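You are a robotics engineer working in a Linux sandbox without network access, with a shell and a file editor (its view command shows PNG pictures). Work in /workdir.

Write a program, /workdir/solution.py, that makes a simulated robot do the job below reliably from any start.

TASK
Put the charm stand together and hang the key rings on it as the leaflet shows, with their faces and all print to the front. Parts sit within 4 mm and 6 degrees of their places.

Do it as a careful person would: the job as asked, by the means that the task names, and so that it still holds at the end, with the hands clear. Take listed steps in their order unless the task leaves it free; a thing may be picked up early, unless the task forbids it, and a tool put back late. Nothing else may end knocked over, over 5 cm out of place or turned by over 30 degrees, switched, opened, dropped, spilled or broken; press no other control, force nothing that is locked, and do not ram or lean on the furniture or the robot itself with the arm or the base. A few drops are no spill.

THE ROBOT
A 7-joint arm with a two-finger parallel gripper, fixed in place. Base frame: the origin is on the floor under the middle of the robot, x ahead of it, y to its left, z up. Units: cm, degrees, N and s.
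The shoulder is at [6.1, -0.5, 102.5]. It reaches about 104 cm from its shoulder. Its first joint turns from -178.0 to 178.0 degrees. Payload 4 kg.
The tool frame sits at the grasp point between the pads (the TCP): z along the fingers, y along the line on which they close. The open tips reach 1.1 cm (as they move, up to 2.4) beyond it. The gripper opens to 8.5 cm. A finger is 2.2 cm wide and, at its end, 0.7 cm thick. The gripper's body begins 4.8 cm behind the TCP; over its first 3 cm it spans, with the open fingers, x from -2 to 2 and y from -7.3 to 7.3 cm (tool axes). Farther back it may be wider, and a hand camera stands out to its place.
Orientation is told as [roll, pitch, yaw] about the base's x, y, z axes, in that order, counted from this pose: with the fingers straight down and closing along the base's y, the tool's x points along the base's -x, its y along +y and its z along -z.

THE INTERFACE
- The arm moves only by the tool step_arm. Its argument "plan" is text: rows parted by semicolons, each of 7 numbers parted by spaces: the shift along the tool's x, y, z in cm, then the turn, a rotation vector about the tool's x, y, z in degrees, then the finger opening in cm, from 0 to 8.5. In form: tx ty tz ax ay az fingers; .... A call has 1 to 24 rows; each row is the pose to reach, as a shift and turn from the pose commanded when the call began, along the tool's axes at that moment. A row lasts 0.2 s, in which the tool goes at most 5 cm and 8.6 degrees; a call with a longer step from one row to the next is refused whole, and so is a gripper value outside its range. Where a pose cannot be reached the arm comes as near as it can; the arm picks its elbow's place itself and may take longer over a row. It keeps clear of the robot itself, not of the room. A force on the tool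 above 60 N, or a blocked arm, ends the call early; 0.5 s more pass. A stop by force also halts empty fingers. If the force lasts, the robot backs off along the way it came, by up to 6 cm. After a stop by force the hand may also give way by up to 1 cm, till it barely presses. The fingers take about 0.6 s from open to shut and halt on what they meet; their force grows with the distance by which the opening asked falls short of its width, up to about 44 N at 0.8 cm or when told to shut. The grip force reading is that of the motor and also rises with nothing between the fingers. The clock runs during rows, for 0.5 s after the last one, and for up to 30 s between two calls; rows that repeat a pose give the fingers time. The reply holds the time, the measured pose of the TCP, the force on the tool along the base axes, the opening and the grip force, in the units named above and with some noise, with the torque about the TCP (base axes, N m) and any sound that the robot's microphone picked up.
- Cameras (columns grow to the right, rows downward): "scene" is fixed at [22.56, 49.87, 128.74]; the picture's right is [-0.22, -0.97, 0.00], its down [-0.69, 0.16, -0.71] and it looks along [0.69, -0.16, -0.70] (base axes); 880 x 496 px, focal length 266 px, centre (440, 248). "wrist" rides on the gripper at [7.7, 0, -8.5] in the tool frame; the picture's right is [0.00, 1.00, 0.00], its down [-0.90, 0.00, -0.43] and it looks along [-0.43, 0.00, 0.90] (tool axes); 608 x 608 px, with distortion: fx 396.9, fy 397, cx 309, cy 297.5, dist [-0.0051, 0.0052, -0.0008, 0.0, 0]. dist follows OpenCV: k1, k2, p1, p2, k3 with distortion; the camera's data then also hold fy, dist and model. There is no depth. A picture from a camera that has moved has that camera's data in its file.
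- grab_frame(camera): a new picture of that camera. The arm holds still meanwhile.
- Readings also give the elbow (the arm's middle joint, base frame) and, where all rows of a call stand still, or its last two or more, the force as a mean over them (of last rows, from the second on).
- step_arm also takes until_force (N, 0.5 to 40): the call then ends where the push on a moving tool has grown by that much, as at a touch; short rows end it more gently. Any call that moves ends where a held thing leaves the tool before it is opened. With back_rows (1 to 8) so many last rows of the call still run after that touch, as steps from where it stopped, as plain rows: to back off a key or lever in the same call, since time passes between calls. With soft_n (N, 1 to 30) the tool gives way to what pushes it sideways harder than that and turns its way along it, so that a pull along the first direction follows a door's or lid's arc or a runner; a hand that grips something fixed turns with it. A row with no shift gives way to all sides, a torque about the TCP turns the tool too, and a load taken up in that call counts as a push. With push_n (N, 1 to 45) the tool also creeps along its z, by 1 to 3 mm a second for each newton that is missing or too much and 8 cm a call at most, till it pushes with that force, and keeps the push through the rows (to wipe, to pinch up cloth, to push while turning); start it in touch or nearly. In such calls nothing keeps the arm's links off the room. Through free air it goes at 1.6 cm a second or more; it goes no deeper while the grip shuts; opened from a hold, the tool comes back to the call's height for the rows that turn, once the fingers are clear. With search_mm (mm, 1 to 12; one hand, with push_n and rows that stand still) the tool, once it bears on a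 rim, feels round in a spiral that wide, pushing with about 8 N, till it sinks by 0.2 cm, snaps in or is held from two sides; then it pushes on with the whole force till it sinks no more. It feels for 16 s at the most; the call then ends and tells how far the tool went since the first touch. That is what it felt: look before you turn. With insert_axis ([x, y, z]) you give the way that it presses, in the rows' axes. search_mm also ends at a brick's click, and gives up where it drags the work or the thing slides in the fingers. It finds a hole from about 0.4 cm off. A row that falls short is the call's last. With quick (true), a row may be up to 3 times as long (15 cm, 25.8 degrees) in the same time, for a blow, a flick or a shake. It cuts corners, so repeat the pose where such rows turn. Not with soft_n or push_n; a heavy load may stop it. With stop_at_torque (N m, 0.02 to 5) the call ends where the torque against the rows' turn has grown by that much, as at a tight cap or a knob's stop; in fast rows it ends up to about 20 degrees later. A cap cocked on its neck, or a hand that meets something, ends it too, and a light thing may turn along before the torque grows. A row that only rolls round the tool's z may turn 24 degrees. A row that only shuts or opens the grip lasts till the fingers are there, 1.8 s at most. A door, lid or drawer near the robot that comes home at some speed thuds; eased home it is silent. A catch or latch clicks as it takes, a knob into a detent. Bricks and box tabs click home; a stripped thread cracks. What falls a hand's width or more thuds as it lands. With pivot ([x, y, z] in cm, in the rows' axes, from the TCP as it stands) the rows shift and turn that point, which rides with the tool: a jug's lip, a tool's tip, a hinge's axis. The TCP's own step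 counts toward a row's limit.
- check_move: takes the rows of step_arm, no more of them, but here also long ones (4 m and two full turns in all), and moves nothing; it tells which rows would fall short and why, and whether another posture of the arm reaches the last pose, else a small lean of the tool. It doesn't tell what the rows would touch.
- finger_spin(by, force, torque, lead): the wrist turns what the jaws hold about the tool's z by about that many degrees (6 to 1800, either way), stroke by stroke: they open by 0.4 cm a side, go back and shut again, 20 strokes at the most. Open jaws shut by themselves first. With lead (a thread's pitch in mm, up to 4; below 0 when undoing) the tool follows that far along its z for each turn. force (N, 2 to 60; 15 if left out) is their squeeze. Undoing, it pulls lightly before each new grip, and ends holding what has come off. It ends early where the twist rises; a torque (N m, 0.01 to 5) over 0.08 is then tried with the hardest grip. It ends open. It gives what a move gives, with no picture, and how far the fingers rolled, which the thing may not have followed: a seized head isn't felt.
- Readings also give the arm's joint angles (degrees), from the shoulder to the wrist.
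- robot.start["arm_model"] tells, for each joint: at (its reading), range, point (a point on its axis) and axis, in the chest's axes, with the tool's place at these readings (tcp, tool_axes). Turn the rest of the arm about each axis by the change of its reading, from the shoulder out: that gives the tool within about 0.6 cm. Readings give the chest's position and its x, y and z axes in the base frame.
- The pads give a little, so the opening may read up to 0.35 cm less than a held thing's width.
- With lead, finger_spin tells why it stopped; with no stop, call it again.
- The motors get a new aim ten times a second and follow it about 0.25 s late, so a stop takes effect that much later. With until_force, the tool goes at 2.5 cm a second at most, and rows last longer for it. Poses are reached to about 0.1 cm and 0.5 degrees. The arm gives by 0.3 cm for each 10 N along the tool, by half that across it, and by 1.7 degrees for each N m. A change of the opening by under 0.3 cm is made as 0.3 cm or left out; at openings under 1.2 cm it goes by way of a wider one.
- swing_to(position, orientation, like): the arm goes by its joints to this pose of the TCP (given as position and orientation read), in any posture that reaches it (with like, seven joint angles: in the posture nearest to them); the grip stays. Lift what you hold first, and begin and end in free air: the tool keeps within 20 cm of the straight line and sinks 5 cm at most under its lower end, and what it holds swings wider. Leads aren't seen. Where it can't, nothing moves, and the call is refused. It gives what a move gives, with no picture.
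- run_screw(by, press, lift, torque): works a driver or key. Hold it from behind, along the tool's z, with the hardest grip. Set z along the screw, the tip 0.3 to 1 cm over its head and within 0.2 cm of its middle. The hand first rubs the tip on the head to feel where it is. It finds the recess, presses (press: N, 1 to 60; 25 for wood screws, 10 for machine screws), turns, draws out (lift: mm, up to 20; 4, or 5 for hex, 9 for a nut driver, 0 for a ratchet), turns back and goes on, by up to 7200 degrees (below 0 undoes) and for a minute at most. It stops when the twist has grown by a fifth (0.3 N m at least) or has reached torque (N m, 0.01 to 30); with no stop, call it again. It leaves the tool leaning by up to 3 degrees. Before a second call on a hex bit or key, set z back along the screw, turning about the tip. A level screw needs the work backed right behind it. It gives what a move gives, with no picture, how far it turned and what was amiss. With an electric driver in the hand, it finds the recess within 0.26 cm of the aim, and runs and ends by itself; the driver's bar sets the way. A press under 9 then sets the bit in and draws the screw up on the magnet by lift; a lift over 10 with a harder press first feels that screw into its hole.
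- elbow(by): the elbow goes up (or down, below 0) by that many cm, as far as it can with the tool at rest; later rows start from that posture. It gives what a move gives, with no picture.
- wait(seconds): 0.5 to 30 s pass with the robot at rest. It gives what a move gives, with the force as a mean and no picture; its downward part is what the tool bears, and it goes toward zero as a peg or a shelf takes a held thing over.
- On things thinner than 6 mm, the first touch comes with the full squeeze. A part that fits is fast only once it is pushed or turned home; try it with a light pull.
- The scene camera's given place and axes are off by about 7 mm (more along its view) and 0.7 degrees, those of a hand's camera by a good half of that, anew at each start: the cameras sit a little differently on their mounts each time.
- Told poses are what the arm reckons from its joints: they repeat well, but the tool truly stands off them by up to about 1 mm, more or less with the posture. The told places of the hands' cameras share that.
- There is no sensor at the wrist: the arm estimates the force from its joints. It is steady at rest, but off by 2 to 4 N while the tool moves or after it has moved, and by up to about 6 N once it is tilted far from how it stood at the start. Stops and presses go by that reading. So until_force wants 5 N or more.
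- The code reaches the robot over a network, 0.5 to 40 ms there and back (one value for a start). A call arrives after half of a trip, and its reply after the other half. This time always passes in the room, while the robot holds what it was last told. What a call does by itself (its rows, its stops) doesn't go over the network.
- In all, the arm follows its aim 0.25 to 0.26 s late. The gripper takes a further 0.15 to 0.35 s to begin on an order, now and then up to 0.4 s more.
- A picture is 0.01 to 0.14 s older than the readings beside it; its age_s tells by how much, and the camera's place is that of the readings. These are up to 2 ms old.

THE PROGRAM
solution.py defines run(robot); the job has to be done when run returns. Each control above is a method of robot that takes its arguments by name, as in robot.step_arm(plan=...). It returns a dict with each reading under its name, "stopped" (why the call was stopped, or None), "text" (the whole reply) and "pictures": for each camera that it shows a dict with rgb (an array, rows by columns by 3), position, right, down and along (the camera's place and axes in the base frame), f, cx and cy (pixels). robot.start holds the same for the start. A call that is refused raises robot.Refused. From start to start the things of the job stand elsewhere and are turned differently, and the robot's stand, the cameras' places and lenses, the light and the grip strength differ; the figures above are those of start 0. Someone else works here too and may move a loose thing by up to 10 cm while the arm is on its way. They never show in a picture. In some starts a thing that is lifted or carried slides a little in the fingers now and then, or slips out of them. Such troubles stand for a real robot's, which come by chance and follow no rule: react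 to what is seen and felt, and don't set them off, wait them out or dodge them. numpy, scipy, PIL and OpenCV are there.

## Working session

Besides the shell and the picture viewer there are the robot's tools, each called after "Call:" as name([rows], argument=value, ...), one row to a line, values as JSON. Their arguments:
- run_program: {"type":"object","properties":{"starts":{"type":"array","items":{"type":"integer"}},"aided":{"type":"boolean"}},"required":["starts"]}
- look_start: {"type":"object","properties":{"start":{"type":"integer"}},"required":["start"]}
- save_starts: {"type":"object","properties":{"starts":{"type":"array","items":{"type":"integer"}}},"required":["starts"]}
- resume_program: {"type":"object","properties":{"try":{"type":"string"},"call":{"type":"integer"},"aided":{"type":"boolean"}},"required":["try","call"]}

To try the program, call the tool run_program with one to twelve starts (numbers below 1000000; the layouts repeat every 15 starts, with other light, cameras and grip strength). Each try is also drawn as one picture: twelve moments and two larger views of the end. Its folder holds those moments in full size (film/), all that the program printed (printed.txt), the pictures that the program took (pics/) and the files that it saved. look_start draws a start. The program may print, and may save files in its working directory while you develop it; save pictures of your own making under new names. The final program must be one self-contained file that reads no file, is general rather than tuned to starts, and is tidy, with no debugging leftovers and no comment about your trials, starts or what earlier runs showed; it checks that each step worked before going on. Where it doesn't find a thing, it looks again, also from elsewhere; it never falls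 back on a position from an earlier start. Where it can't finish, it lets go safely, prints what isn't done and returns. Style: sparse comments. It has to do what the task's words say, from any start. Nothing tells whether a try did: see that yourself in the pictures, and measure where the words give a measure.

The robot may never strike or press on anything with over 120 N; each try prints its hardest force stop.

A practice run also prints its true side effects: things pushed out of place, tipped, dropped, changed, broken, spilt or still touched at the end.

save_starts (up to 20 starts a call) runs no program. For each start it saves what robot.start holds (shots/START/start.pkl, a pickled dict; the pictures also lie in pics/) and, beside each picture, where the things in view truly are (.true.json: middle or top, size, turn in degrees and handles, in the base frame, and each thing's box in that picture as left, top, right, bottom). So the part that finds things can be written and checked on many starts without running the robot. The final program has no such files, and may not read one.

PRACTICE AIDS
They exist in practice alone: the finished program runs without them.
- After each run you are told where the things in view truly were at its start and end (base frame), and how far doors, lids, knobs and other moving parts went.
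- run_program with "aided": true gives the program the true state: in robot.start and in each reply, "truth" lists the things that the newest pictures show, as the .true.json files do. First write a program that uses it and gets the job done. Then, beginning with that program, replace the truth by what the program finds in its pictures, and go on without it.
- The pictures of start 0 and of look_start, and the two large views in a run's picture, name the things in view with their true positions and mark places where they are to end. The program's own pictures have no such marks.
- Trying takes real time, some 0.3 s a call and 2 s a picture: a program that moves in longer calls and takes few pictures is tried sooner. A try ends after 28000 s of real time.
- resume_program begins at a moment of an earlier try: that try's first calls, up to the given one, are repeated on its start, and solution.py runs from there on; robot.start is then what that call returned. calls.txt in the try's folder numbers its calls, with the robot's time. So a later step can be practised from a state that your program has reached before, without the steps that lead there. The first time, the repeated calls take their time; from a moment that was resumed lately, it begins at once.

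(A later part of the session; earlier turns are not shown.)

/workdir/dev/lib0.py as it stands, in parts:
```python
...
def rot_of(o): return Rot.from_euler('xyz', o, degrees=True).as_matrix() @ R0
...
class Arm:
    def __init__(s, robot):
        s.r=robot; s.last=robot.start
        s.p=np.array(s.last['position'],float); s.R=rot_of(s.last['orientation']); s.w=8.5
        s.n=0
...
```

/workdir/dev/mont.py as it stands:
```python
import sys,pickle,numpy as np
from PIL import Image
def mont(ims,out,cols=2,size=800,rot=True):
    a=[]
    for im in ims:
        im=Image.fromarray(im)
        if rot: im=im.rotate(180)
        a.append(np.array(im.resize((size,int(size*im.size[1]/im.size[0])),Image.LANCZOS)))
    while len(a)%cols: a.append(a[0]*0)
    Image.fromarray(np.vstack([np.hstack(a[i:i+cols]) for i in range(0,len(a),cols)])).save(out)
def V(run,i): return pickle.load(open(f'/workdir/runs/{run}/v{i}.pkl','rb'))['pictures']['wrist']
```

View /workdir/pics/a.png

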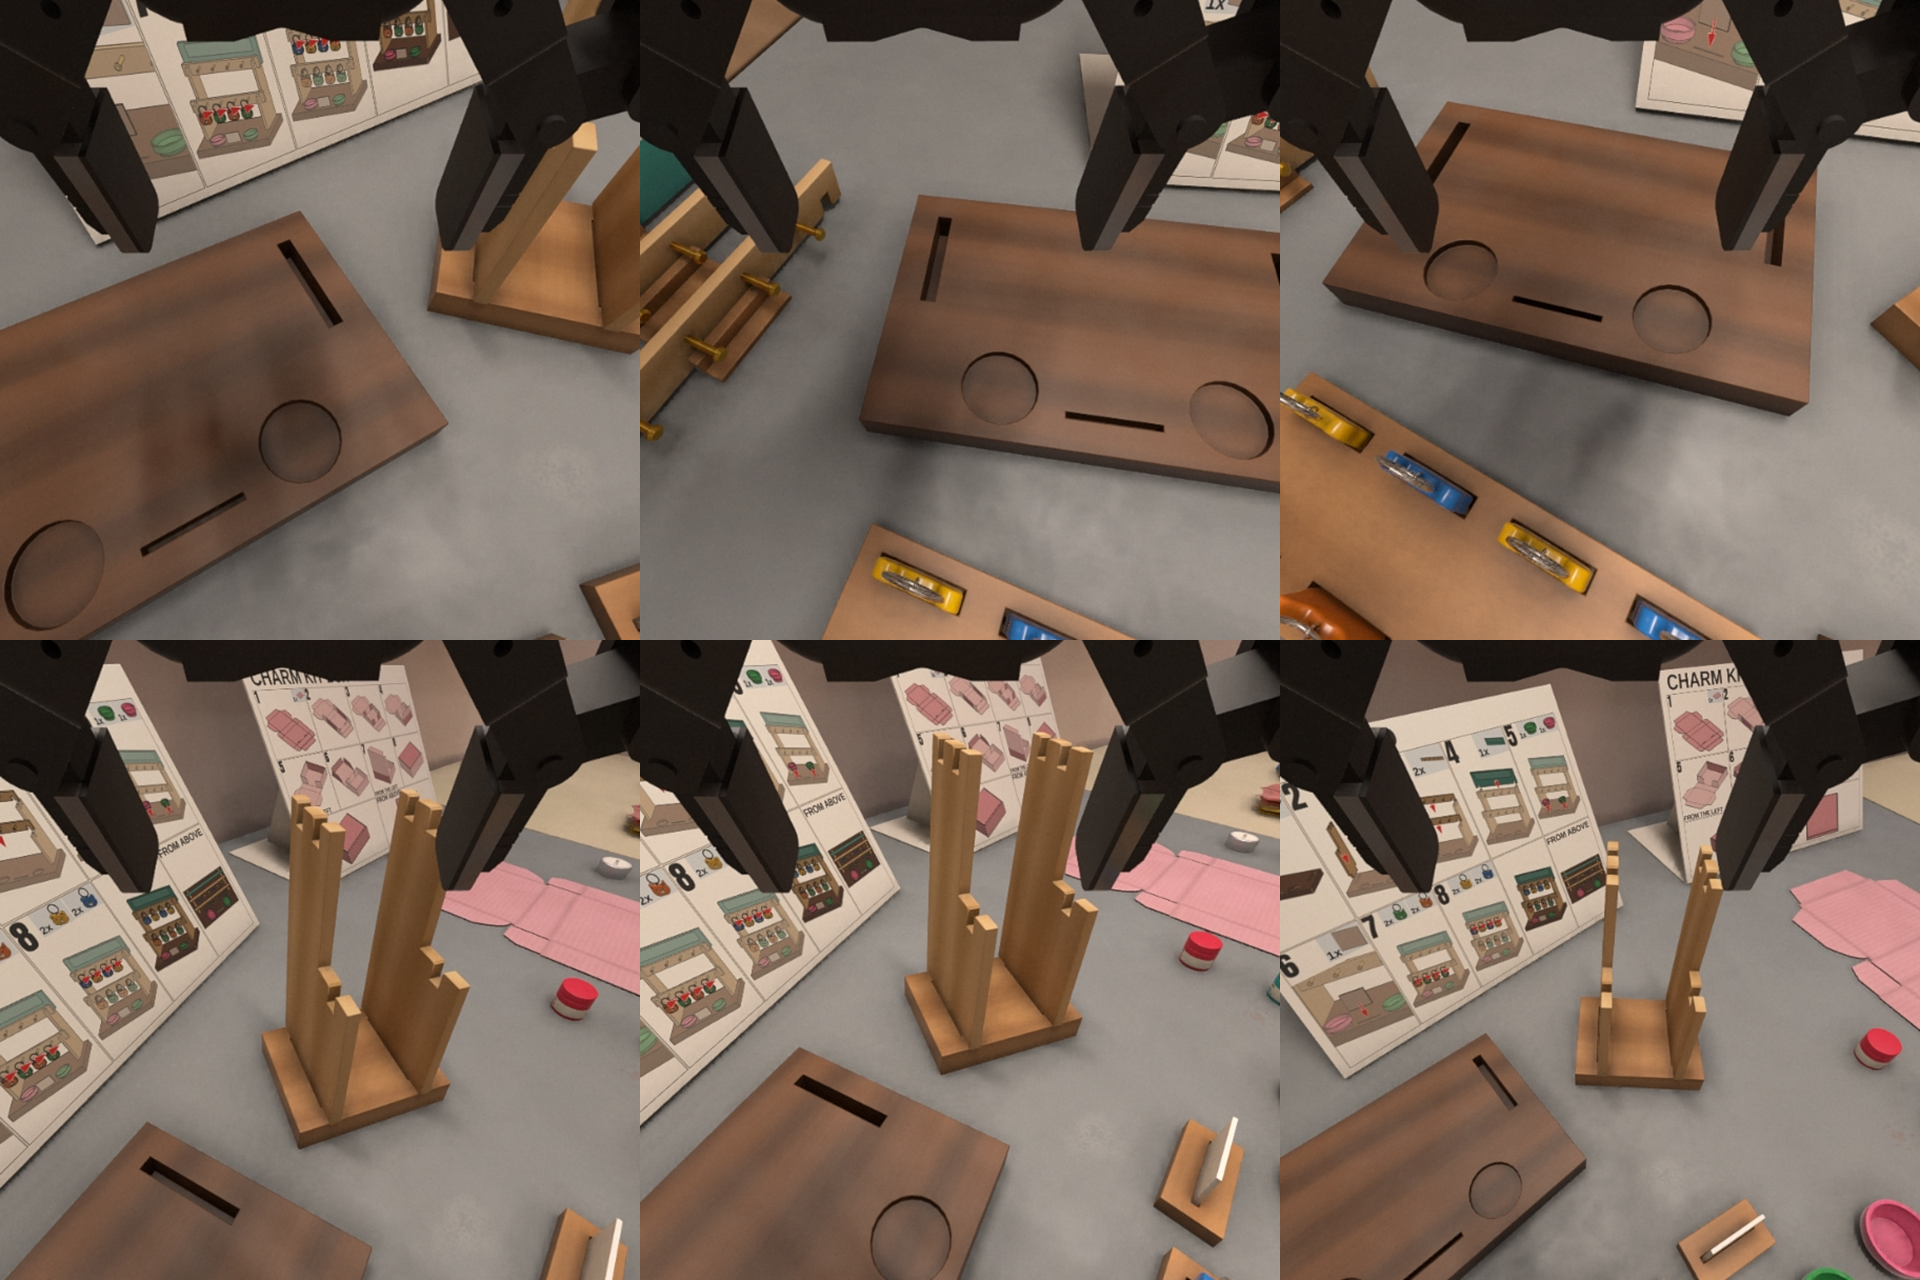

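View /workdir/pics/b.png

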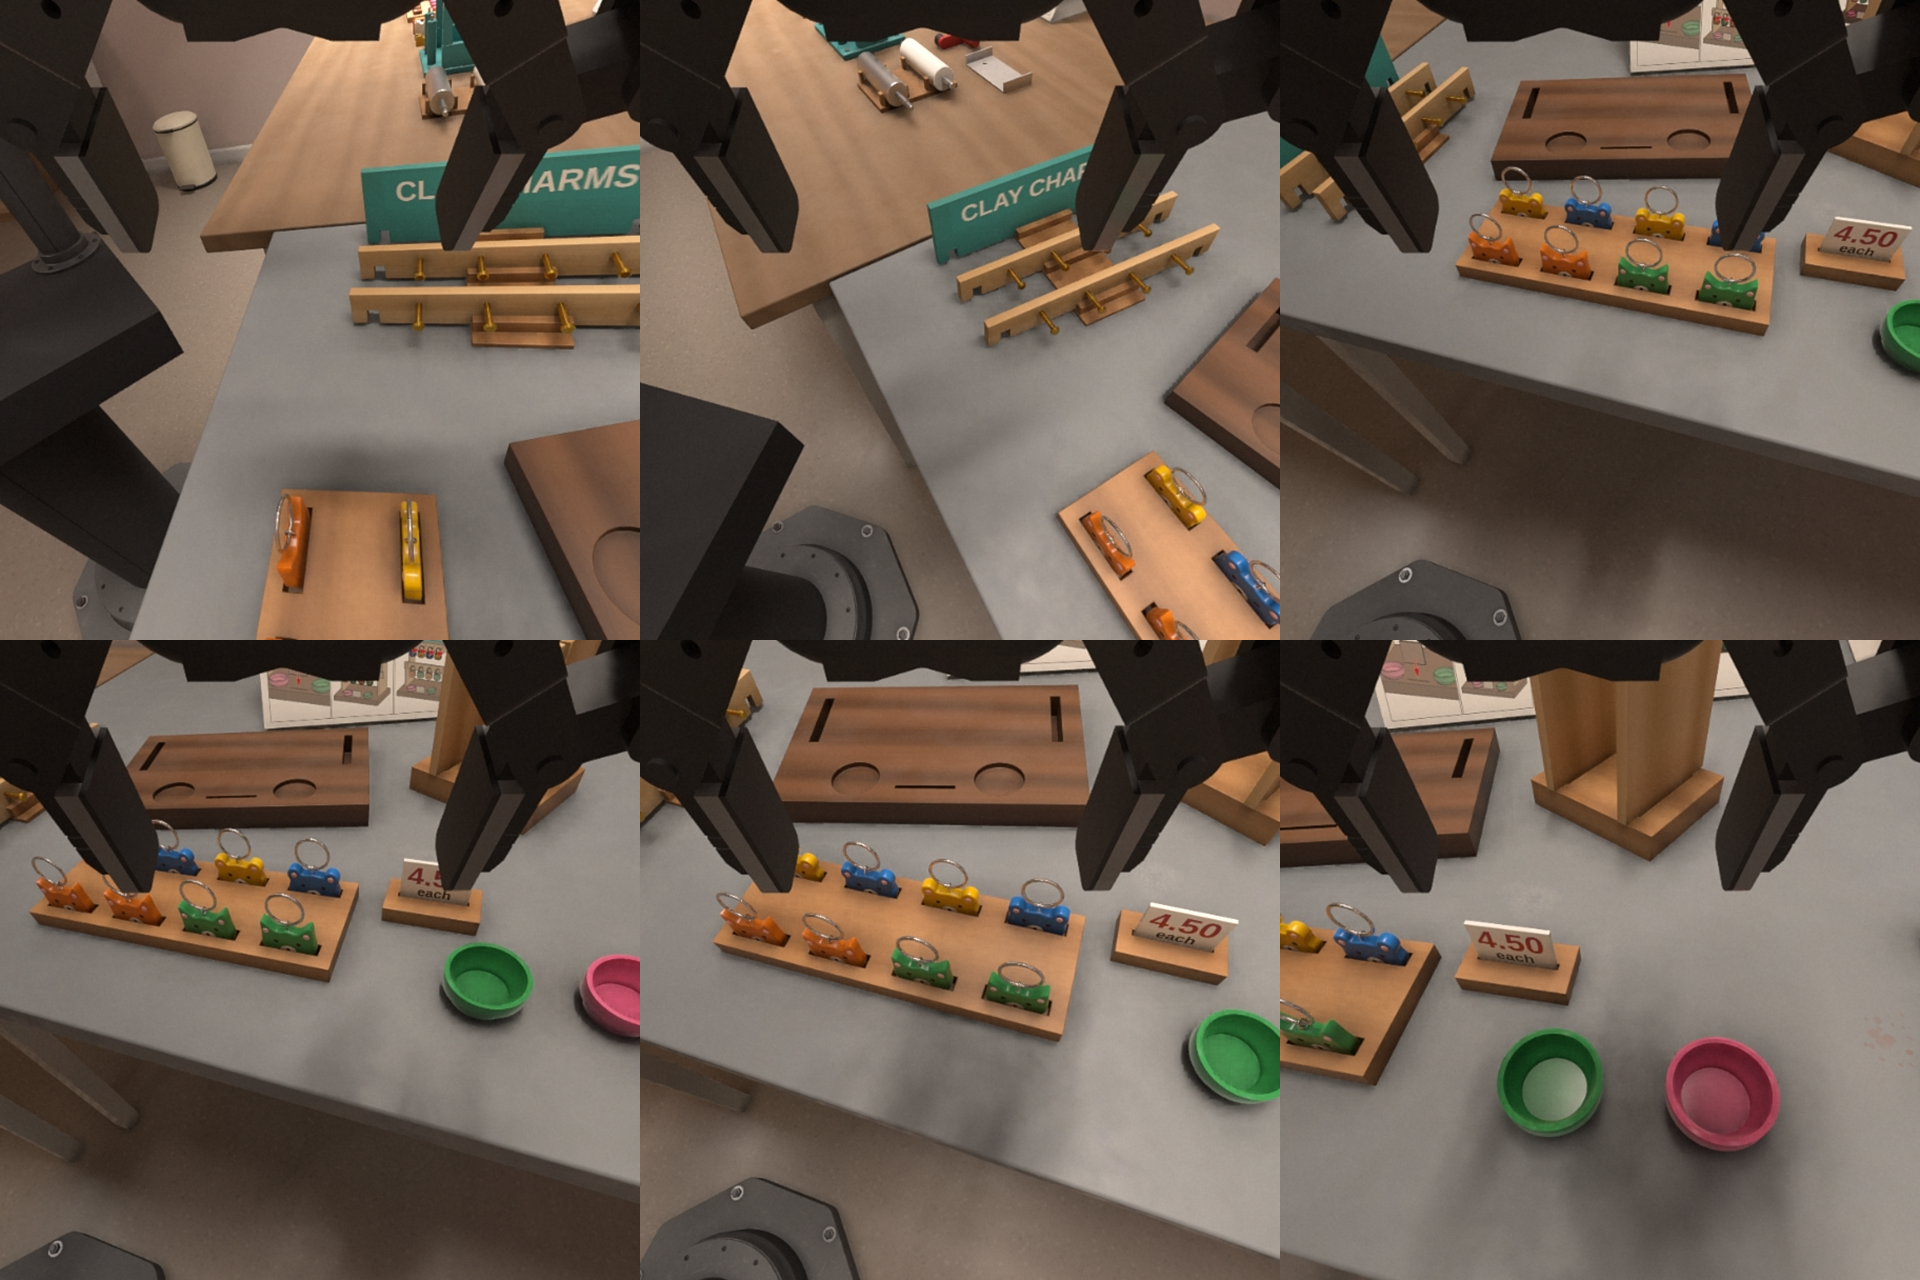

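```bash
cd /workdir
cat > dev/meas0.py <<'EOF'
import sys,pickle,numpy as np,cv2
sys.path.insert(0,'/workdir/dev')
from mont import *
def Rz(a):
    c,s=np.cos(np.radians(a)),np.sin(np.radians(a)); return np.array([[c,-s,0],[s,c,0],[0,0,1]])
def proj(c,P):
    q=(P-c['position'])@np.array([c['right'],c['down'],c['along']]).T
    return np.stack([c['cx']+c['f']*q[...,0]/q[...,2],c['cy']+c['f']*q[...,1]/q[...,2]],-1)
def ortho(c,O,U,W,ur,wr,s=30,pj=None,grid=1):
    u=np.arange(ur[0],ur[1],1/s); w=np.arange(wr[1],wr[0],-1/s)
    P=O+u[None,:,None]*U+w[:,None,None]*W
    uv=(pj(P) if pj else proj(c,P)).astype(np.float32)
    im=cv2.remap(c['rgb'],uv[...,0],uv[...,1],cv2.INTER_CUBIC).copy()
    for a in np.arange(np.ceil(ur[0]),ur[1],grid):
        for b in np.arange(np.ceil(wr[0]),wr[1],grid):
            x,y=int(round((a-ur[0])*s)),int(round((wr[1]-b)*s))
            cv2.circle(im,(x,y),2 if (a%5==0 and b%5==0) else 0,(0,255,255),-1)
        cv2.putText(im,'%g'%a,(int((a-ur[0])*s)-5,im.shape[0]-3),0,.35,(0,255,0))
    for b in np.arange(np.ceil(wr[0]),wr[1],grid): cv2.putText(im,'%g'%b,(0,int((wr[1]-b)*s)+4),0,.35,(0,255,0))
    return im
if __name__=='__main__':
    R=Rz(-32)
    a=ortho(V('002_start0',2),np.array([64.3,31.9,76.4]),R[:,0],R[:,1],(-15,15),(-10,10),30)
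    Image.fromarray(a).save('/workdir/pics/a.png')
EOF
python3 dev/meas0.py
```

```text
(no output)
```

View /workdir/pics/a.png

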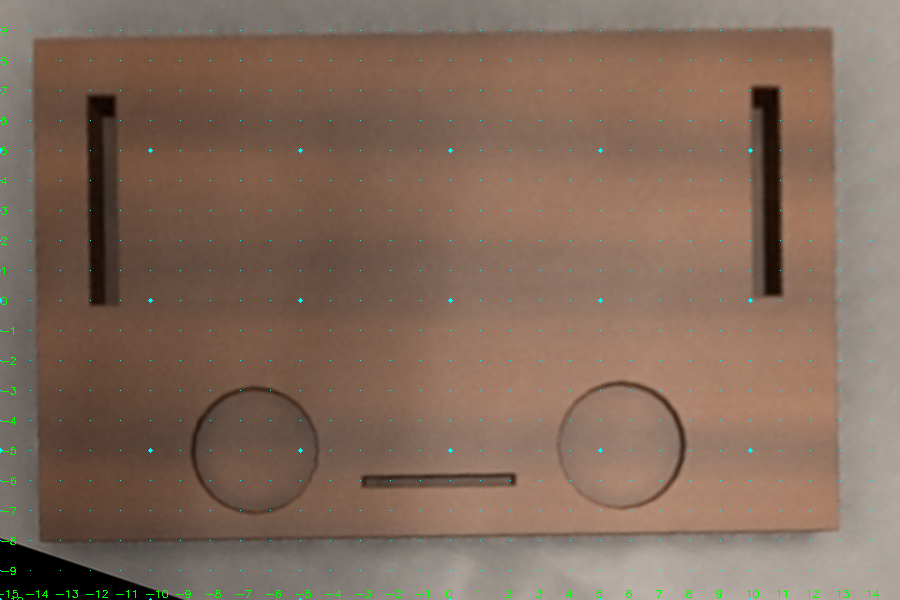

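```bash
cd /workdir; mkdir -p dev/src; cat > dev/src/a_geom.py <<'EOF'
"""Builds the charm stand of the leaflet and hangs the key rings on it. Units: cm, degrees, N."""
import heapq
import itertools

import cv2
import numpy as np
from scipy import ndimage
from scipy.spatial.transform import Rotation

X, Y, Z = np.eye(3)
TABLE = 74.0


class Trouble(Exception):
    """A step that can't be done."""


# ---------------------------------------------------------------- frames

def turn(vector):
    return cv2.Rodrigues(np.radians(np.asarray(vector, float)))[0]


def turn_of(R):
    return Rotation.from_matrix(R[:3, :3]).as_rotvec(degrees=True)


def frame(p=(0, 0, 0), R=None):
    T = np.eye(4)
    T[:3, 3] = p
    if R is not None:
        T[:3, :3] = R
    return T


def shift(x=0.0, y=0.0, z=0.0):
    return frame((x, y, z))


def flat(x, y, yaw, z=TABLE):
    return frame((x, y, z), turn(Z * yaw))


def nudge(d):
    return frame(d[:3], turn(d[3:6]))


def inv(T):
    return frame(-T[:3, :3].T @ T[:3, 3], T[:3, :3].T)


def carry(T, P):
    return np.asarray(P, float) @ T[:3, :3].T + T[:3, 3]


def gap(A, B):
    """Shift and turn from A to B, in A's axes."""
    D = inv(A) @ B
    return np.r_[D[:3, 3], turn_of(D)]


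def yaw_of(T):
    return np.degrees(np.arctan2(T[1, 0], T[0, 0]))


def wrap(a):
    return (a + 180.0) % 360.0 - 180.0


def norm(v):
    return np.linalg.norm(v, axis=-1)


def heading(a):
    return np.array([np.cos(np.radians(a)), np.sin(np.radians(a)), 0.0])


# ---------------------------------------------------------------- shapes

class Shape:
    """Edge samples for fitting to pictures, and boxes for hiding and for clearance."""

    def __init__(self, pitch=0.3):
        self.pitch = pitch
        self.P, self.T, self.D = (np.zeros((0, 3)) for _ in range(3))
        self.edge = np.zeros(0, int)
        self.boxes = np.zeros((0, 2, 3))

    def samples(self, P, T, dark=0.0):
        self.edge = np.r_[self.edge, np.full(len(P), self.edge[-1] + 1 if len(self.edge) else 0)]
        self.P = np.r_[self.P, P]
        self.T = np.r_[self.T, T + 0 * P]
        self.D = np.r_[self.D, dark + 0 * P]
        return self

    def line(self, a, b, dark=0.0):
        a, b = np.array(a, float), np.array(b, float)
        n = max(3, int(norm(b - a) / self.pitch))
        t = (np.arange(n) + 1.0) / (n + 1)
        return self.samples(a + t[:, None] * (b - a), (b - a) / norm(b - a), dark)

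    def rect(self, x, y, z, dark=False):
        c = np.array([(x[0], y[0], z), (x[1], y[0], z), (x[1], y[1], z), (x[0], y[1], z)], float)
        for a, b in zip(c, np.roll(c, -1, 0)):
            self.line(a, b, np.cross(Z, b - a) / norm(b - a) * dark)
        return self

    def circle(self, centre, r, u=X, v=Y, dark=False):
        a = np.linspace(0, 2 * np.pi, max(12, int(2 * np.pi * r / self.pitch)), endpoint=False)[:, None]
        out = np.cos(a) * u + np.sin(a) * v
        return self.samples(centre + r * out, np.cos(a) * v - np.sin(a) * u, -out * dark)

    def prism(self, outline, u, v, w, half):
        c = np.array([a * u + b * v for a, b in outline])
        for a, b in zip(c, np.roll(c, -1, 0)):
            self.line(a - w * half, b - w * half).line(a + w * half, b + w * half)
            self.line(a - w * half, a + w * half)
        return self

    def box(self, x, y, z):
        lo_hi = np.sort(np.array([x, y, z], float), axis=1).T
        self.boxes = np.r_[self.boxes, [[lo_hi.mean(0), (lo_hi[1] - lo_hi[0]) / 2]]]
        return self

    def slab(self, x, y, top):
        self.rect((-x, x), (-y, y), top).box((-x, x), (-y, y), (0, top))
        return self


def blocked(eye, P, T, boxes, grow=-0.02):
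    """Which points the boxes (in frame T) hide from the eye."""
    Ti = inv(T)
    o = carry(Ti, eye)
    d = carry(Ti, P) - o
    d = np.where(np.abs(d) < 1e-9, 1e-9, d)[:, None]
    a = (boxes[:, 0] - boxes[:, 1] - grow - o) / d
    b = (boxes[:, 0] + boxes[:, 1] + grow - o) / d
    near, far = np.minimum(a, b).max(2), np.maximum(a, b).min(2)
    return ((near < far) & (near < 1) & (far > 0)).any(1)


def box_distance(P, T, boxes):
    q = np.abs(carry(inv(T), P)[..., None, :] - boxes[:, 0]) - boxes[:, 1]
    return (norm(np.maximum(q, 0)) + np.minimum(q.max(-1), 0)).min(-1)

EOF
cat > dev/src/c_view.py <<'EOF'

# ---------------------------------------------------------------- pictures

DOWNWARD = np.diag([-1.0, 1.0, -1.0])


def tool_frame(reading):
    R = Rotation.from_euler('xyz', reading['orientation'], degrees=True).as_matrix()
    return frame(reading['position'], R @ DOWNWARD)


class View:
    """A picture with its camera. `mount` is the camera's true frame within its told one."""

    def __init__(self, reading, mount=None, camera='wrist'):
        pic = reading['pictures'][camera]
        u, _, vt = np.linalg.svd(np.array([pic['right'], pic['down'], pic['along']], float).T)
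        self.told = frame(pic['position'], u @ vt)
        self.mount = np.eye(4) if mount is None else mount
        self.tool, self.width = tool_frame(reading), reading['width']
        self.f = np.array([pic['f'], pic.get('fy', pic['f'])])
        self.centre = np.array([pic['cx'], pic['cy']])
        self.dist = np.asarray(pic.get('dist', np.zeros(5)), float)
        self.rgb = np.ascontiguousarray(pic['rgb'][..., :3])
        self.smooth = cv2.GaussianBlur(self.rgb.astype(np.float32), (0, 0), 0.6)
        self.size = np.array(self.rgb.shape[1::-1])
        self.hand = hand_mask(self) if camera == 'wrist' else np.zeros(self.rgb.shape[:2], bool)

    @property
    def cam(self):
        return self.told @ self.mount

    @property
    def eye(self):
        return self.cam[:3, 3]

    def pixels(self, Q):
        """Pixels of points given in the camera's frame."""
        z = np.maximum(Q[..., 2], 1e-3)
        x, y = np.clip(Q[..., 0] / z, -3, 3), np.clip(Q[..., 1] / z, -3, 3)
        k1, k2, p1, p2, k3 = self.dist[:5]
        r = np.minimum(x * x + y * y, 2.0)
        g = 1 + r * (k1 + r * (k2 + r * k3))
        uv = np.stack([x * g + 2 * p1 * x * y + p2 * (r + 2 * x * x),
                       y * g + p1 * (r + 2 * y * y) + 2 * p2 * x * y], -1)
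        return uv * self.f + self.centre + PIXEL_ORIGIN

    def project(self, P):
        return self.pixels(carry(inv(self.cam), P))

    def rays(self, uv):
        uv = np.asarray(uv, float)
        Q = np.concatenate([(uv - self.centre) / self.f, np.ones(uv.shape[:-1] + (1,))], -1)
        for _ in range(2):
            Q[..., :2] += (uv - self.pixels(Q)) / self.f
        return Q @ self.cam[:3, :3].T

    def on_level(self, uv, z):
        d = self.rays(uv)
        return self.eye + d * (z - self.eye[2]) / np.minimum(d[..., 2:], -1e-3)

    def open_at(self, uv, margin=3):
        """Which pixels lie in the picture and off the hand."""
        inside = ((uv > margin) & (uv < self.size - 1 - margin)).all(-1)
        ij = np.clip(np.rint(uv), 0, self.size - 1).astype(int)
        return inside & ~self.hand[ij[..., 1], ij[..., 0]]

    def sample(self, uv, image=None):
        image = self.smooth if image is None else image
        grid = uv.reshape(uv.shape[0], -1, 2).astype(np.float32)
        out = cv2.remap(image, grid[..., 0], grid[..., 1], cv2.INTER_LINEAR, borderMode=cv2.BORDER_REPLICATE)
        return out.reshape(uv.shape[:-1] + image.shape[2:])


def find_edges(view, shape, T, reach, others=()):
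    """Looks across each visible edge sample for the picture's edge: indices, pixels, normals, weights."""
    P = carry(T, shape.P)
    uv = view.project(P)
    along = view.project(P + 0.05 * shape.T @ T[:3, :3].T) - uv
    step = norm(along) / 0.05 * shape.pitch
    ok = view.open_at(uv) & (step > 0.4)
    for U, boxes in [(T, shape.boxes), *others]:
        if len(boxes) and ok.any():
            ok[ok] = ~blocked(view.eye, P[ok], U, boxes)
    i = np.flatnonzero(ok)
    if not len(i):
        return i, np.zeros((0, 2)), np.zeros((0, 2)), np.zeros(0)
    uv, t = uv[i], along[i] / norm(along[i])[:, None]
    n = t[:, ::-1] * (-1, 1)
    s = np.arange(-reach - 2, reach + 2.01, 0.5)
    grid = uv[:, None, None] + s[:, None, None] * n[:, None, None] + np.array([-1.0, 0, 1])[:, None] * t[:, None, None]
    colour = view.sample(grid).mean(2)
    slope = (colour[:, 2:] - colour[:, :-2]) / (40 + colour[:, 1:-1].mean(2, keepdims=True)) * 100
    light = slope.mean(2)
    strength = np.sqrt(light ** 2 + 4 * ((slope - light[..., None]) ** 2).mean(2))
    dark = np.sign(((view.project(P[i] + 0.05 * shape.D[i] @ T[:3, :3].T) - uv) * n).sum(1))
    strength[light * dark[:, None] > 0] = 0
    s = s[2:-2]
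    a, b, c = strength[:, :-2], strength[:, 1:-1], strength[:, 2:]
    score = np.where((b >= a) & (b > c) & (b > 2.0), np.sqrt(b) / (1 + (s / (0.6 * reach)) ** 2), 0)
    k, row = score.argmax(1), np.arange(len(i))
    a, b, c = a[row, k], b[row, k], c[row, k]
    found = uv + n * (s[k] + 0.25 * (a - c) / np.minimum(a - 2 * b + c, -1e-6))[:, None]
    weight = (score[row, k] > 0) * view.open_at(found) * np.minimum(b / 6, 1) * np.minimum(step[i] / 2.5, 1)

    # Parallel edges of the shape that nearly coincide in the picture can't be told apart.
    d = uv[:, None] - uv[None]
    across, lengthwise = np.abs((d * n[:, None]).sum(2)), np.abs((d * t[:, None]).sum(2))
    twin = (across < 2.5) & (lengthwise < step[i][:, None]) & (np.abs(t @ t.T) > 0.9)
    twin &= shape.edge[i][:, None] != shape.edge[i]
    return i, found, n, weight * np.where(twin.any(1), 0.15, 1.0)


class Fit:
    """Fits parameters x so that shapes lie on the edges of pictures.

    `scene(x)` lists (view, shape, the shape's frame, the camera's frame, others that hide it).
    `spread` is how far each parameter is expected to lie from zero."""

    def __init__(self, scene, spread, reaches=(6, 4, 2.5, 2), start=None):
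        spread = np.asarray(spread, float)
        self.x = np.zeros(len(spread)) if start is None else np.array(start, float)
        for reach in reaches:
            self.matches = [find_edges(v, s, T, reach, others) for v, s, T, _, others in scene(self.x)]
            weight = np.concatenate([m[3] for m in self.matches])
            r = self.misses(scene, self.x)
            J = np.stack([(self.misses(scene, self.x + 1e-3 * e) - r) * 1e3 for e in np.eye(len(spread))], 1)
            d = np.zeros(len(spread))
            for soft in np.geomspace(0.8, 0.22, 6) * reach:
                w = weight / (1 + ((r + J @ d) / soft) ** 2) ** 2
                H = J.T @ (J * w[:, None]) + np.diag(1 / spread ** 2)
                d = -np.linalg.solve(H, J.T @ (w * r) + (self.x / spread ** 2))
            self.x = self.x + d
        self.miss = r + J @ d
        hit = (np.abs(self.miss) < 1.0) & (weight > 0)
        self.seen, self.hits = len(hit), int(hit.sum())
        self.share = self.hits / max(self.seen, 1)
        self.doubt = np.sqrt(np.diag(np.linalg.inv(H)))

    def misses(self, scene, x):
        return np.concatenate([((v.pixels(carry(inv(cam) @ T, s.P[i])) - found) * n).sum(1)
                               for (v, s, T, cam, _), (i, found, n, _) in zip(scene(x), self.matches)])

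EOF
cat > dev/m1.py <<'EOF'
import sys,pickle
sys.path.insert(0,'/workdir/dev')
exec(open('/workdir/dev/src/a_geom.py').read())
PIXEL_ORIGIN=-0.5
def hand_mask(v):
    m=(cv2.GaussianBlur(v.rgb,(0,0),1).max(2)<62).astype(np.uint8)
    m=cv2.morphologyEx(m,cv2.MORPH_OPEN,np.ones((7,7)))
    l,n=ndimage.label(m); keep=np.unique(l[-20:]); m=np.isin(l,keep[keep>0])
    return cv2.dilate(m.astype(np.uint8),np.ones((21,21)))>0
exec(open('/workdir/dev/src/c_view.py').read())
from PIL import Image
def load(run,i,mount=None): return View(pickle.load(open(f'/workdir/runs/{run}/v{i}.pkl','rb')),mount)
def edge_offsets(items,shape,reach=2.5):
    rows={}
    for v,T,others in items:
        i,found,n,w=find_edges(v,shape,T,reach,others)
        if not len(i): continue
        f=lambda d:((v.project(carry(T,shape.P[i]+d))-found)*n).sum(1)
        r=f(0); J=np.stack([(f(e*1e-3)-r)*1e3 for e in np.eye(3)],1)
        for k,e in enumerate(shape.edge[i]): rows.setdefault(e,[]).append((*J[k],r[k],w[k]))
    for e in sorted(rows):
        a=np.array(rows[e]); J,r,w0=a[:,:3],a[:,3],a[:,4]; d=np.zeros(3)
        if w0.sum()<3: continue
        for s in (2,1,.7,.5,.5):
            w=w0/(1+((r+J@d)/s)**2)**2; H=J.T@(J*w[:,None])+np.eye(3)*30; d=-np.linalg.solve(H,J.T@(w*r))
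        P=shape.P[shape.edge==e]; sd=np.sqrt(np.diag(np.linalg.inv(H)))
        print(e,'mid',P.mean(0).round(2),'dir',shape.T[shape.edge==e][0].round(1),'->',(P.mean(0)+d).round(3),'sd',sd.round(2),int(w.sum()))
def draw(v,items,scale=2,crop=None,found=False):
    im=cv2.resize(v.rgb,None,fx=scale,fy=scale,interpolation=cv2.INTER_CUBIC)
    for shape,T,*o in items:
        i,fo,n,w=find_edges(v,shape,T,2.5,o[0] if o else ())
        uv=v.project(carry(T,shape.P[i]))
        for p,q,ww in zip(uv,fo,w):
            p=(p+.5)*scale-.5
            cv2.circle(im,(int(round(p[0])),int(round(p[1]))),1 if scale>2 else 0,(0,255,0) if ww>0 else (255,0,255),-1)
    if crop is not None:
        uv=np.concatenate([v.project(carry(T,s.P)) for s,T,*o in items]); lo=np.clip(uv.min(0)-crop,0,607)*scale; hi=np.clip(uv.max(0)+crop,0,608)*scale
        im=im[int(lo[1]):int(hi[1]),int(lo[0]):int(hi[0])]
    return im
def tile(ims,out,cols=2):
    h=max(i.shape[0] for i in ims); w=max(i.shape[1] for i in ims)
    ims=[np.pad(i,((0,h-i.shape[0]),(0,w-i.shape[1]),(0,0))) for i in ims]
    while len(ims)%cols: ims.append(ims[0]*0)
    Image.fromarray(np.vstack([np.hstack(ims[i:i+cols]) for i in range(0,len(ims),cols)])).save(out)
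EOF
cat > dev/m2.py <<'EOF'
exec(open('/workdir/dev/m1.py').read())
B=Shape().slab(13.5,8.5,2.4)
for s in (-1,1):
    B.rect(sorted((s*10.7,s*11.7)),(-.55,6.55),2.4,True).circle((s*6.2,-5.5,2.4),2.15,dark=True)
B.rect((-2.6,2.6),(-6.8,-6.4),2.4,True)
for PIXEL_ORIGIN in (0,-0.5):
    views=[load('002_start0',i) for i in (0,2,3,4,5)]+[load('004_start0',i) for i in (5,6,7,8,9,10,11,12,17,18,19)]
    T0=flat(64.3,31.9,-32)
    def scene(x):
        for v in views: v.mount=nudge(x[4:])
        return [(v,B,T0@nudge([x[0],x[1],x[2],0,0,x[3]]),v.cam,()) for v in views]
    F=Fit(scene,[1,1,.5,2,.5,.5,.5,.5,.5,.5],(12,10,8,6,4,2.5,2,2))
    print(PIXEL_ORIGIN,F.x.round(3),F.doubt.round(3),F.share,F.seen,np.median(np.abs(F.miss)))
T=scene(F.x)[0][2]
edge_offsets([(v,T,()) for v in views],B)
for v in views:
    G=Fit(lambda x:[(v,B,T@nudge([x[0],x[1],x[2],0,0,x[3]]),v.cam,())],[1,1,.5,2],(3,2,2)); print(G.x.round(3),G.share,G.seen,np.median(np.abs(G.miss)).round(2))
np.save('/workdir/dev/mount0.npy',views[0].mount)
EOF
python3 dev/m2.py
```

```text
Traceback (most recent call last):
  File "/workdir/dev/m2.py", line 7, in <module>
    views=[load('002_start0',i) for i in (0,2,3,4,5)]+[load('004_start0',i) for i in (5,6,7,8,9,10,11,12,17,18,19)]
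           ~~~~^^^^^^^^^^^^^^^^
  File "<string>", line 12, in load
  File "<string>", line 20, in __init__
  File "<string>", line 8, in tool_frame
KeyError: 'orientation'
```

```bash
cd /workdir; python3 -c "
import pickle
r=pickle.load(open('runs/004_start0/v5.pkl','rb'))
print({k:v for k,v in r.items() if k not in('pictures','truth')}); print({k:v for k,v in r['pictures']['wrist'].items() if k!='rgb'})
import numpy as np
exec(open('dev/lib0.py').read())
for i in range(15):
    s=pickle.load(open(f'shots/{i}/start.pkl','rb')); c=s['pictures']['wrist']; R=rot_of(s['orientation'])
    print((R.T@(c['position']-s['position'])).round(2),(R.T@c['along']).round(4),(R.T@c['right']).round(4),c['f'],c['cx'],c['cy'],c['dist'])
"
```

```text
{'stopped': None, 'text': 'taken', 'taken': ''}
{'position': array([ 59.  ,  19.2 , 107.74]), 'right': array([-0.9067,  0.4216,  0.0052]), 'down': array([0.3987, 0.8534, 0.3358]), 'along': array([ 0.1372,  0.3066, -0.9419]), 'f': 396.9, 'cx': 309.0, 'cy': 297.5, 'fy': 397.0, 'dist': array([-0.0051,  0.0052, -0.0008,  0.    ,  0.    ]), 'model': 'radial', 'age_s': 0.017}
[ 7.7   0.05 -8.46] [-4.288e-01 -6.000e-04  9.035e-01] [0.0015 1.     0.0013] 396.9 309.0 297.5 [-0.0051  0.0052 -0.0008  0.      0.    ]
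[ 7.87  0.05 -8.35] [-4.305e-01  2.000e-04  9.026e-01] [1.3e-03 1.0e+00 4.0e-04] 396.9 309.0 297.5 [-0.0051  0.0052 -0.0008  0.      0.    ]
[ 7.6   0.03 -8.45] [-0.4295 -0.0011  0.9031] [1.0e-04 1.0e+00 1.3e-03] 396.9 309.0 297.5 [-0.0051  0.0052 -0.0008  0.      0.    ]
[ 7.64 -0.05 -8.44] [-0.4302 -0.0012  0.9027] [-1.0e-04  1.0e+00  1.2e-03] 396.9 309.0 297.5 [-0.0051  0.0052 -0.0008  0.      0.    ]
[ 7.76 -0.05 -8.44] [-0.4311  0.0015  0.9023] [-2.0e-04  1.0e+00 -1.8e-03] 396.9 309.0 297.5 [-0.0051  0.0052 -0.0008  0.      0.    ]
[ 7.6  -0.03 -8.43] [-4.306e-01 -9.000e-04  9.025e-01] [-6.e-04  1.e+00  7.e-04] 396.9 309.0 297.5 [-0.0051  0.0052 -0.0008  0.      0.    ]
[ 7.71  0.04 -8.37] [-4.305e-01  9.000e-04  9.026e-01] [ 0.     1.    -0.001] 396.9 309.0 297.5 [-0.0051  0.0052 -0.0008  0.      0.    ]
[ 7.58  0.04 -8.47] [-4.295e-01 -6.000e-04  9.032e-01] [2.e-04 1.e+00 8.e-04] 396.9 309.0 297.5 [-0.0051  0.0052 -0.0008  0.      0.    ]
[ 7.7  -0.06 -8.44] [-0.4307 -0.0011  0.9025] [-2.0e-04  1.0e+00  1.1e-03] 396.9 309.0 297.5 [-0.0051  0.0052 -0.0008  0.      0.    ]
[ 7.74  0.06 -8.46] [-4.296e-01  6.000e-04  9.030e-01] [ 3.e-04  1.e+00 -5.e-04] 396.9 309.0 297.5 [-0.0051  0.0052 -0.0008  0.      0.    ]
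[ 7.76 -0.01 -8.46] [-0.4293  0.0012  0.9031] [ 4.0e-04  1.0e+00 -1.1e-03] 396.9 309.0 297.5 [-0.0051  0.0052 -0.0008  0.      0.    ]
[ 7.69  0.07 -8.45] [-4.297e-01 -3.000e-04  9.030e-01] [-1.e-04  1.e+00  3.e-04] 396.9 309.0 297.5 [-0.0051  0.0052 -0.0008  0.      0.    ]
[ 7.64 -0.09 -8.47] [-4.302e-01  8.000e-04  9.028e-01] [-4.0e-04  1.0e+00 -1.1e-03] 396.9 309.0 297.5 [-0.0051  0.0052 -0.0008  0.      0.    ]
[ 7.76 -0.05 -8.44] [-4.314e-01  2.000e-04  9.022e-01] [5.e-04 1.e+00 0.e+00] 396.9 309.0 297.5 [-0.0051  0.0052 -0.0008  0.      0.    ]
[ 7.74 -0.02 -8.45] [-0.4322 -0.0019  0.9018] [9.0e-04 1.0e+00 2.5e-03] 396.9 309.0 297.5 [-0.0051  0.0052 -0.0008  0.      0.    ]
```

```bash
cd /workdir; python3 - <<'EOF'
s=open('dev/src/c_view.py').read()
s=s.replace("def __init__(self, reading, mount=None, camera='wrist'):\n        pic = reading['pictures'][camera]\n","def __init__(self, pic, tool, width, mount=None):\n")
s=s.replace("self.tool, self.width = tool_frame(reading), reading['width']","self.tool, self.width = tool, width")
s=s.replace("hand_mask(self) if camera == 'wrist' else np.zeros(self.rgb.shape[:2], bool)","hand_mask(self)")
open('dev/src/c_view.py','w').write(s)
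s=open('dev/m1.py').read()
s=s.replace("return View(pickle.load(open(f'/workdir/runs/{run}/v{i}.pkl','rb')),mount)","return View(pickle.load(open(f'/workdir/runs/{run}/v{i}.pkl','rb'))['pictures']['wrist'],None,8.5,mount)")
open('dev/m1.py','w').write(s)
EOF
python3 dev/m2.py
```

```text
0 [-0.139  0.085 -0.104  0.289 -0.37  -0.166 -0.598 -0.003 -0.31   0.366] [0.009 0.008 0.019 0.019 0.011 0.014 0.015 0.011 0.015 0.011] 0.9672739541160594 5928 0.27426821516968003
-0.5 [-0.138  0.085 -0.111  0.293 -0.379 -0.178 -0.594  0.05  -0.361  0.359] [0.009 0.008 0.018 0.018 0.011 0.014 0.014 0.011 0.015 0.01 ] 0.9723346828609987 5928 0.2710875273563996
0 mid [ 0.  -8.5  2.4] dir [1. 0. 0.] -> [-0.    -8.467  2.333] sd [0.18 0.01 0.02] 616
1 mid [13.5 -0.   2.4] dir [0. 1. 0.] -> [13.519 -0.     2.388] sd [0.01 0.18 0.02] 489
2 mid [-0.   8.5  2.4] dir [-1.  0.  0.] -> [-0.     8.491  2.415] sd [0.18 0.01 0.01] 893
3 mid [-13.5   0.    2.4] dir [ 0. -1.  0.] -> [-13.517  -0.      2.368] sd [0.01 0.18 0.02] 330
4 mid [-11.2   -0.55   2.4 ] dir [1. 0. 0.] -> [-11.2    -0.53    2.453] sd [0.18 0.04 0.05] 21
5 mid [-10.7   3.    2.4] dir [0. 1. 0.] -> [-10.757   3.      2.413] sd [0.01 0.18 0.03] 95
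6 mid [-11.2    6.55   2.4 ] dir [-1.  0.  0.] -> [-11.2     6.516   2.384] sd [0.18 0.05 0.05] 26
7 mid [-11.7   3.    2.4] dir [ 0. -1.  0.] -> [-11.67    3.      2.407] sd [0.01 0.18 0.03] 148
8 mid [-6.2 -5.5  2.4] dir [0. 1. 0.] -> [-6.22  -5.512  2.341] sd [0.01 0.01 0.01] 296
9 mid [11.2  -0.55  2.4 ] dir [1. 0. 0.] -> [11.2   -0.518  2.434] sd [0.18 0.03 0.05] 24
10 mid [11.7  3.   2.4] dir [0. 1. 0.] -> [11.668  3.     2.364] sd [0.01 0.18 0.03] 203
11 mid [11.2   6.55  2.4 ] dir [-1.  0.  0.] -> [11.2    6.517  2.392] sd [0.18 0.04 0.05] 33
12 mid [10.7  3.   2.4] dir [ 0. -1.  0.] -> [10.711  3.     2.503] sd [0.01 0.18 0.03] 137
13 mid [ 6.2 -5.5  2.4] dir [0. 1. 0.] -> [ 6.198 -5.51   2.349] sd [0.01 0.01 0.01] 420
14 mid [-0.  -6.8  2.4] dir [1. 0. 0.] -> [ 0.    -6.771  2.445] sd [0.18 0.02 0.03] 95
15 mid [ 2.6 -6.6  2.4] dir [0. 1. 0.] -> [ 2.55  -6.6    2.395] sd [0.02 0.18 0.05] 24
16 mid [ 0.  -6.4  2.4] dir [-1.  0.  0.] -> [-0.    -6.447  2.419] sd [0.18 0.01 0.02] 167
17 mid [-2.6 -6.6  2.4] dir [ 0. -1.  0.] -> [-2.56  -6.6    2.419] sd [0.02 0.18 0.05] 21
[ 0.012 -0.015  0.003  0.028] 0.9974937343358395 399 0.16
[ 0.004 -0.032  0.07   0.036] 0.9581749049429658 526 0.18
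[-0.022  0.011 -0.029 -0.028] 0.9469387755102041 490 0.2
[-0.014 -0.004  0.002  0.018] 0.9798387096774194 496 0.13
[-0.018  0.015 -0.037  0.033] 0.9931972789115646 294 0.12
[ 0.015 -0.003  0.007  0.002] 0.934640522875817 459 0.22
[-0.011  0.005 -0.006  0.066] 0.9891304347826086 368 0.29
[-0.006  0.011 -0.029 -0.05 ] 0.9682539682539683 378 0.16
[-0.002 -0.015  0.034 -0.004] 0.9887323943661972 355 0.11
[-0.009  0.013  0.003  0.013] 0.96579476861167 497 0.22
[-0.001 -0.027  0.059  0.048] 0.9795918367346939 147 0.14
[ 0.059  0.05  -0.081  0.027] 0.8862559241706162 211 0.19
[ 0.022 -0.002 -0.012  0.03 ] 0.9794520547945206 292 0.18
[ 0.031  0.02  -0.007  0.134] 0.9598853868194842 349 0.25
[ 0.02   0.091 -0.036  0.195] 0.9710982658959537 346 0.28
[ 0.025  0.02  -0.015 -0.012] 0.9700598802395209 334 0.27
```

```bash
cd /workdir; cat > dev/m3.py <<'EOF'
exec(open('/workdir/dev/m1.py').read())
from meas0 import ortho
M=np.load('/workdir/dev/mount0.npy')
def O(run,i,T,o,U,W,ur,wr,s):
    v=load(run,i,M)
    return ortho({'rgb':v.rgb},carry(T,o),T[:3,:3]@U,T[:3,:3]@W,ur,wr,s,pj=v.project)
if __name__=='__main__':
    P1=flat(84.2,20,-74,74.5); P2=flat(86.2,12.7,-74,74.5)
    a=[O('004_start0',11,P1,(-.45,0,0),Y,Z,(-7,7),(-1,23),28),O('004_start0',10,P2,(-.45,0,0),Y,Z,(-7,7),(-1,23),28),O('002_start0',0,P2,(-.45,0,0),Y,Z,(-7,7),(-1,23),28)]
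    tile(a,'pics/a.png',3)
    R1=flat(43.1,41.3,41,74.5); H=flat(34.3,51.4,41,74.5)
    a=[O('004_start0',13,R1,(0,.9,0),X,Z,(-14,6),(-1,4),45),O('004_start0',15,R1,(0,.9,0),X,Z,(-6,14),(-1,4),45),O('004_start0',15,H,(0,-.45,0),X,Z,(-14,6),(-1,8.5),45)]
    Image.fromarray(np.vstack(a)).save('pics/b.png')
EOF
python3 dev/m3.py
```

```text
(no output)
```

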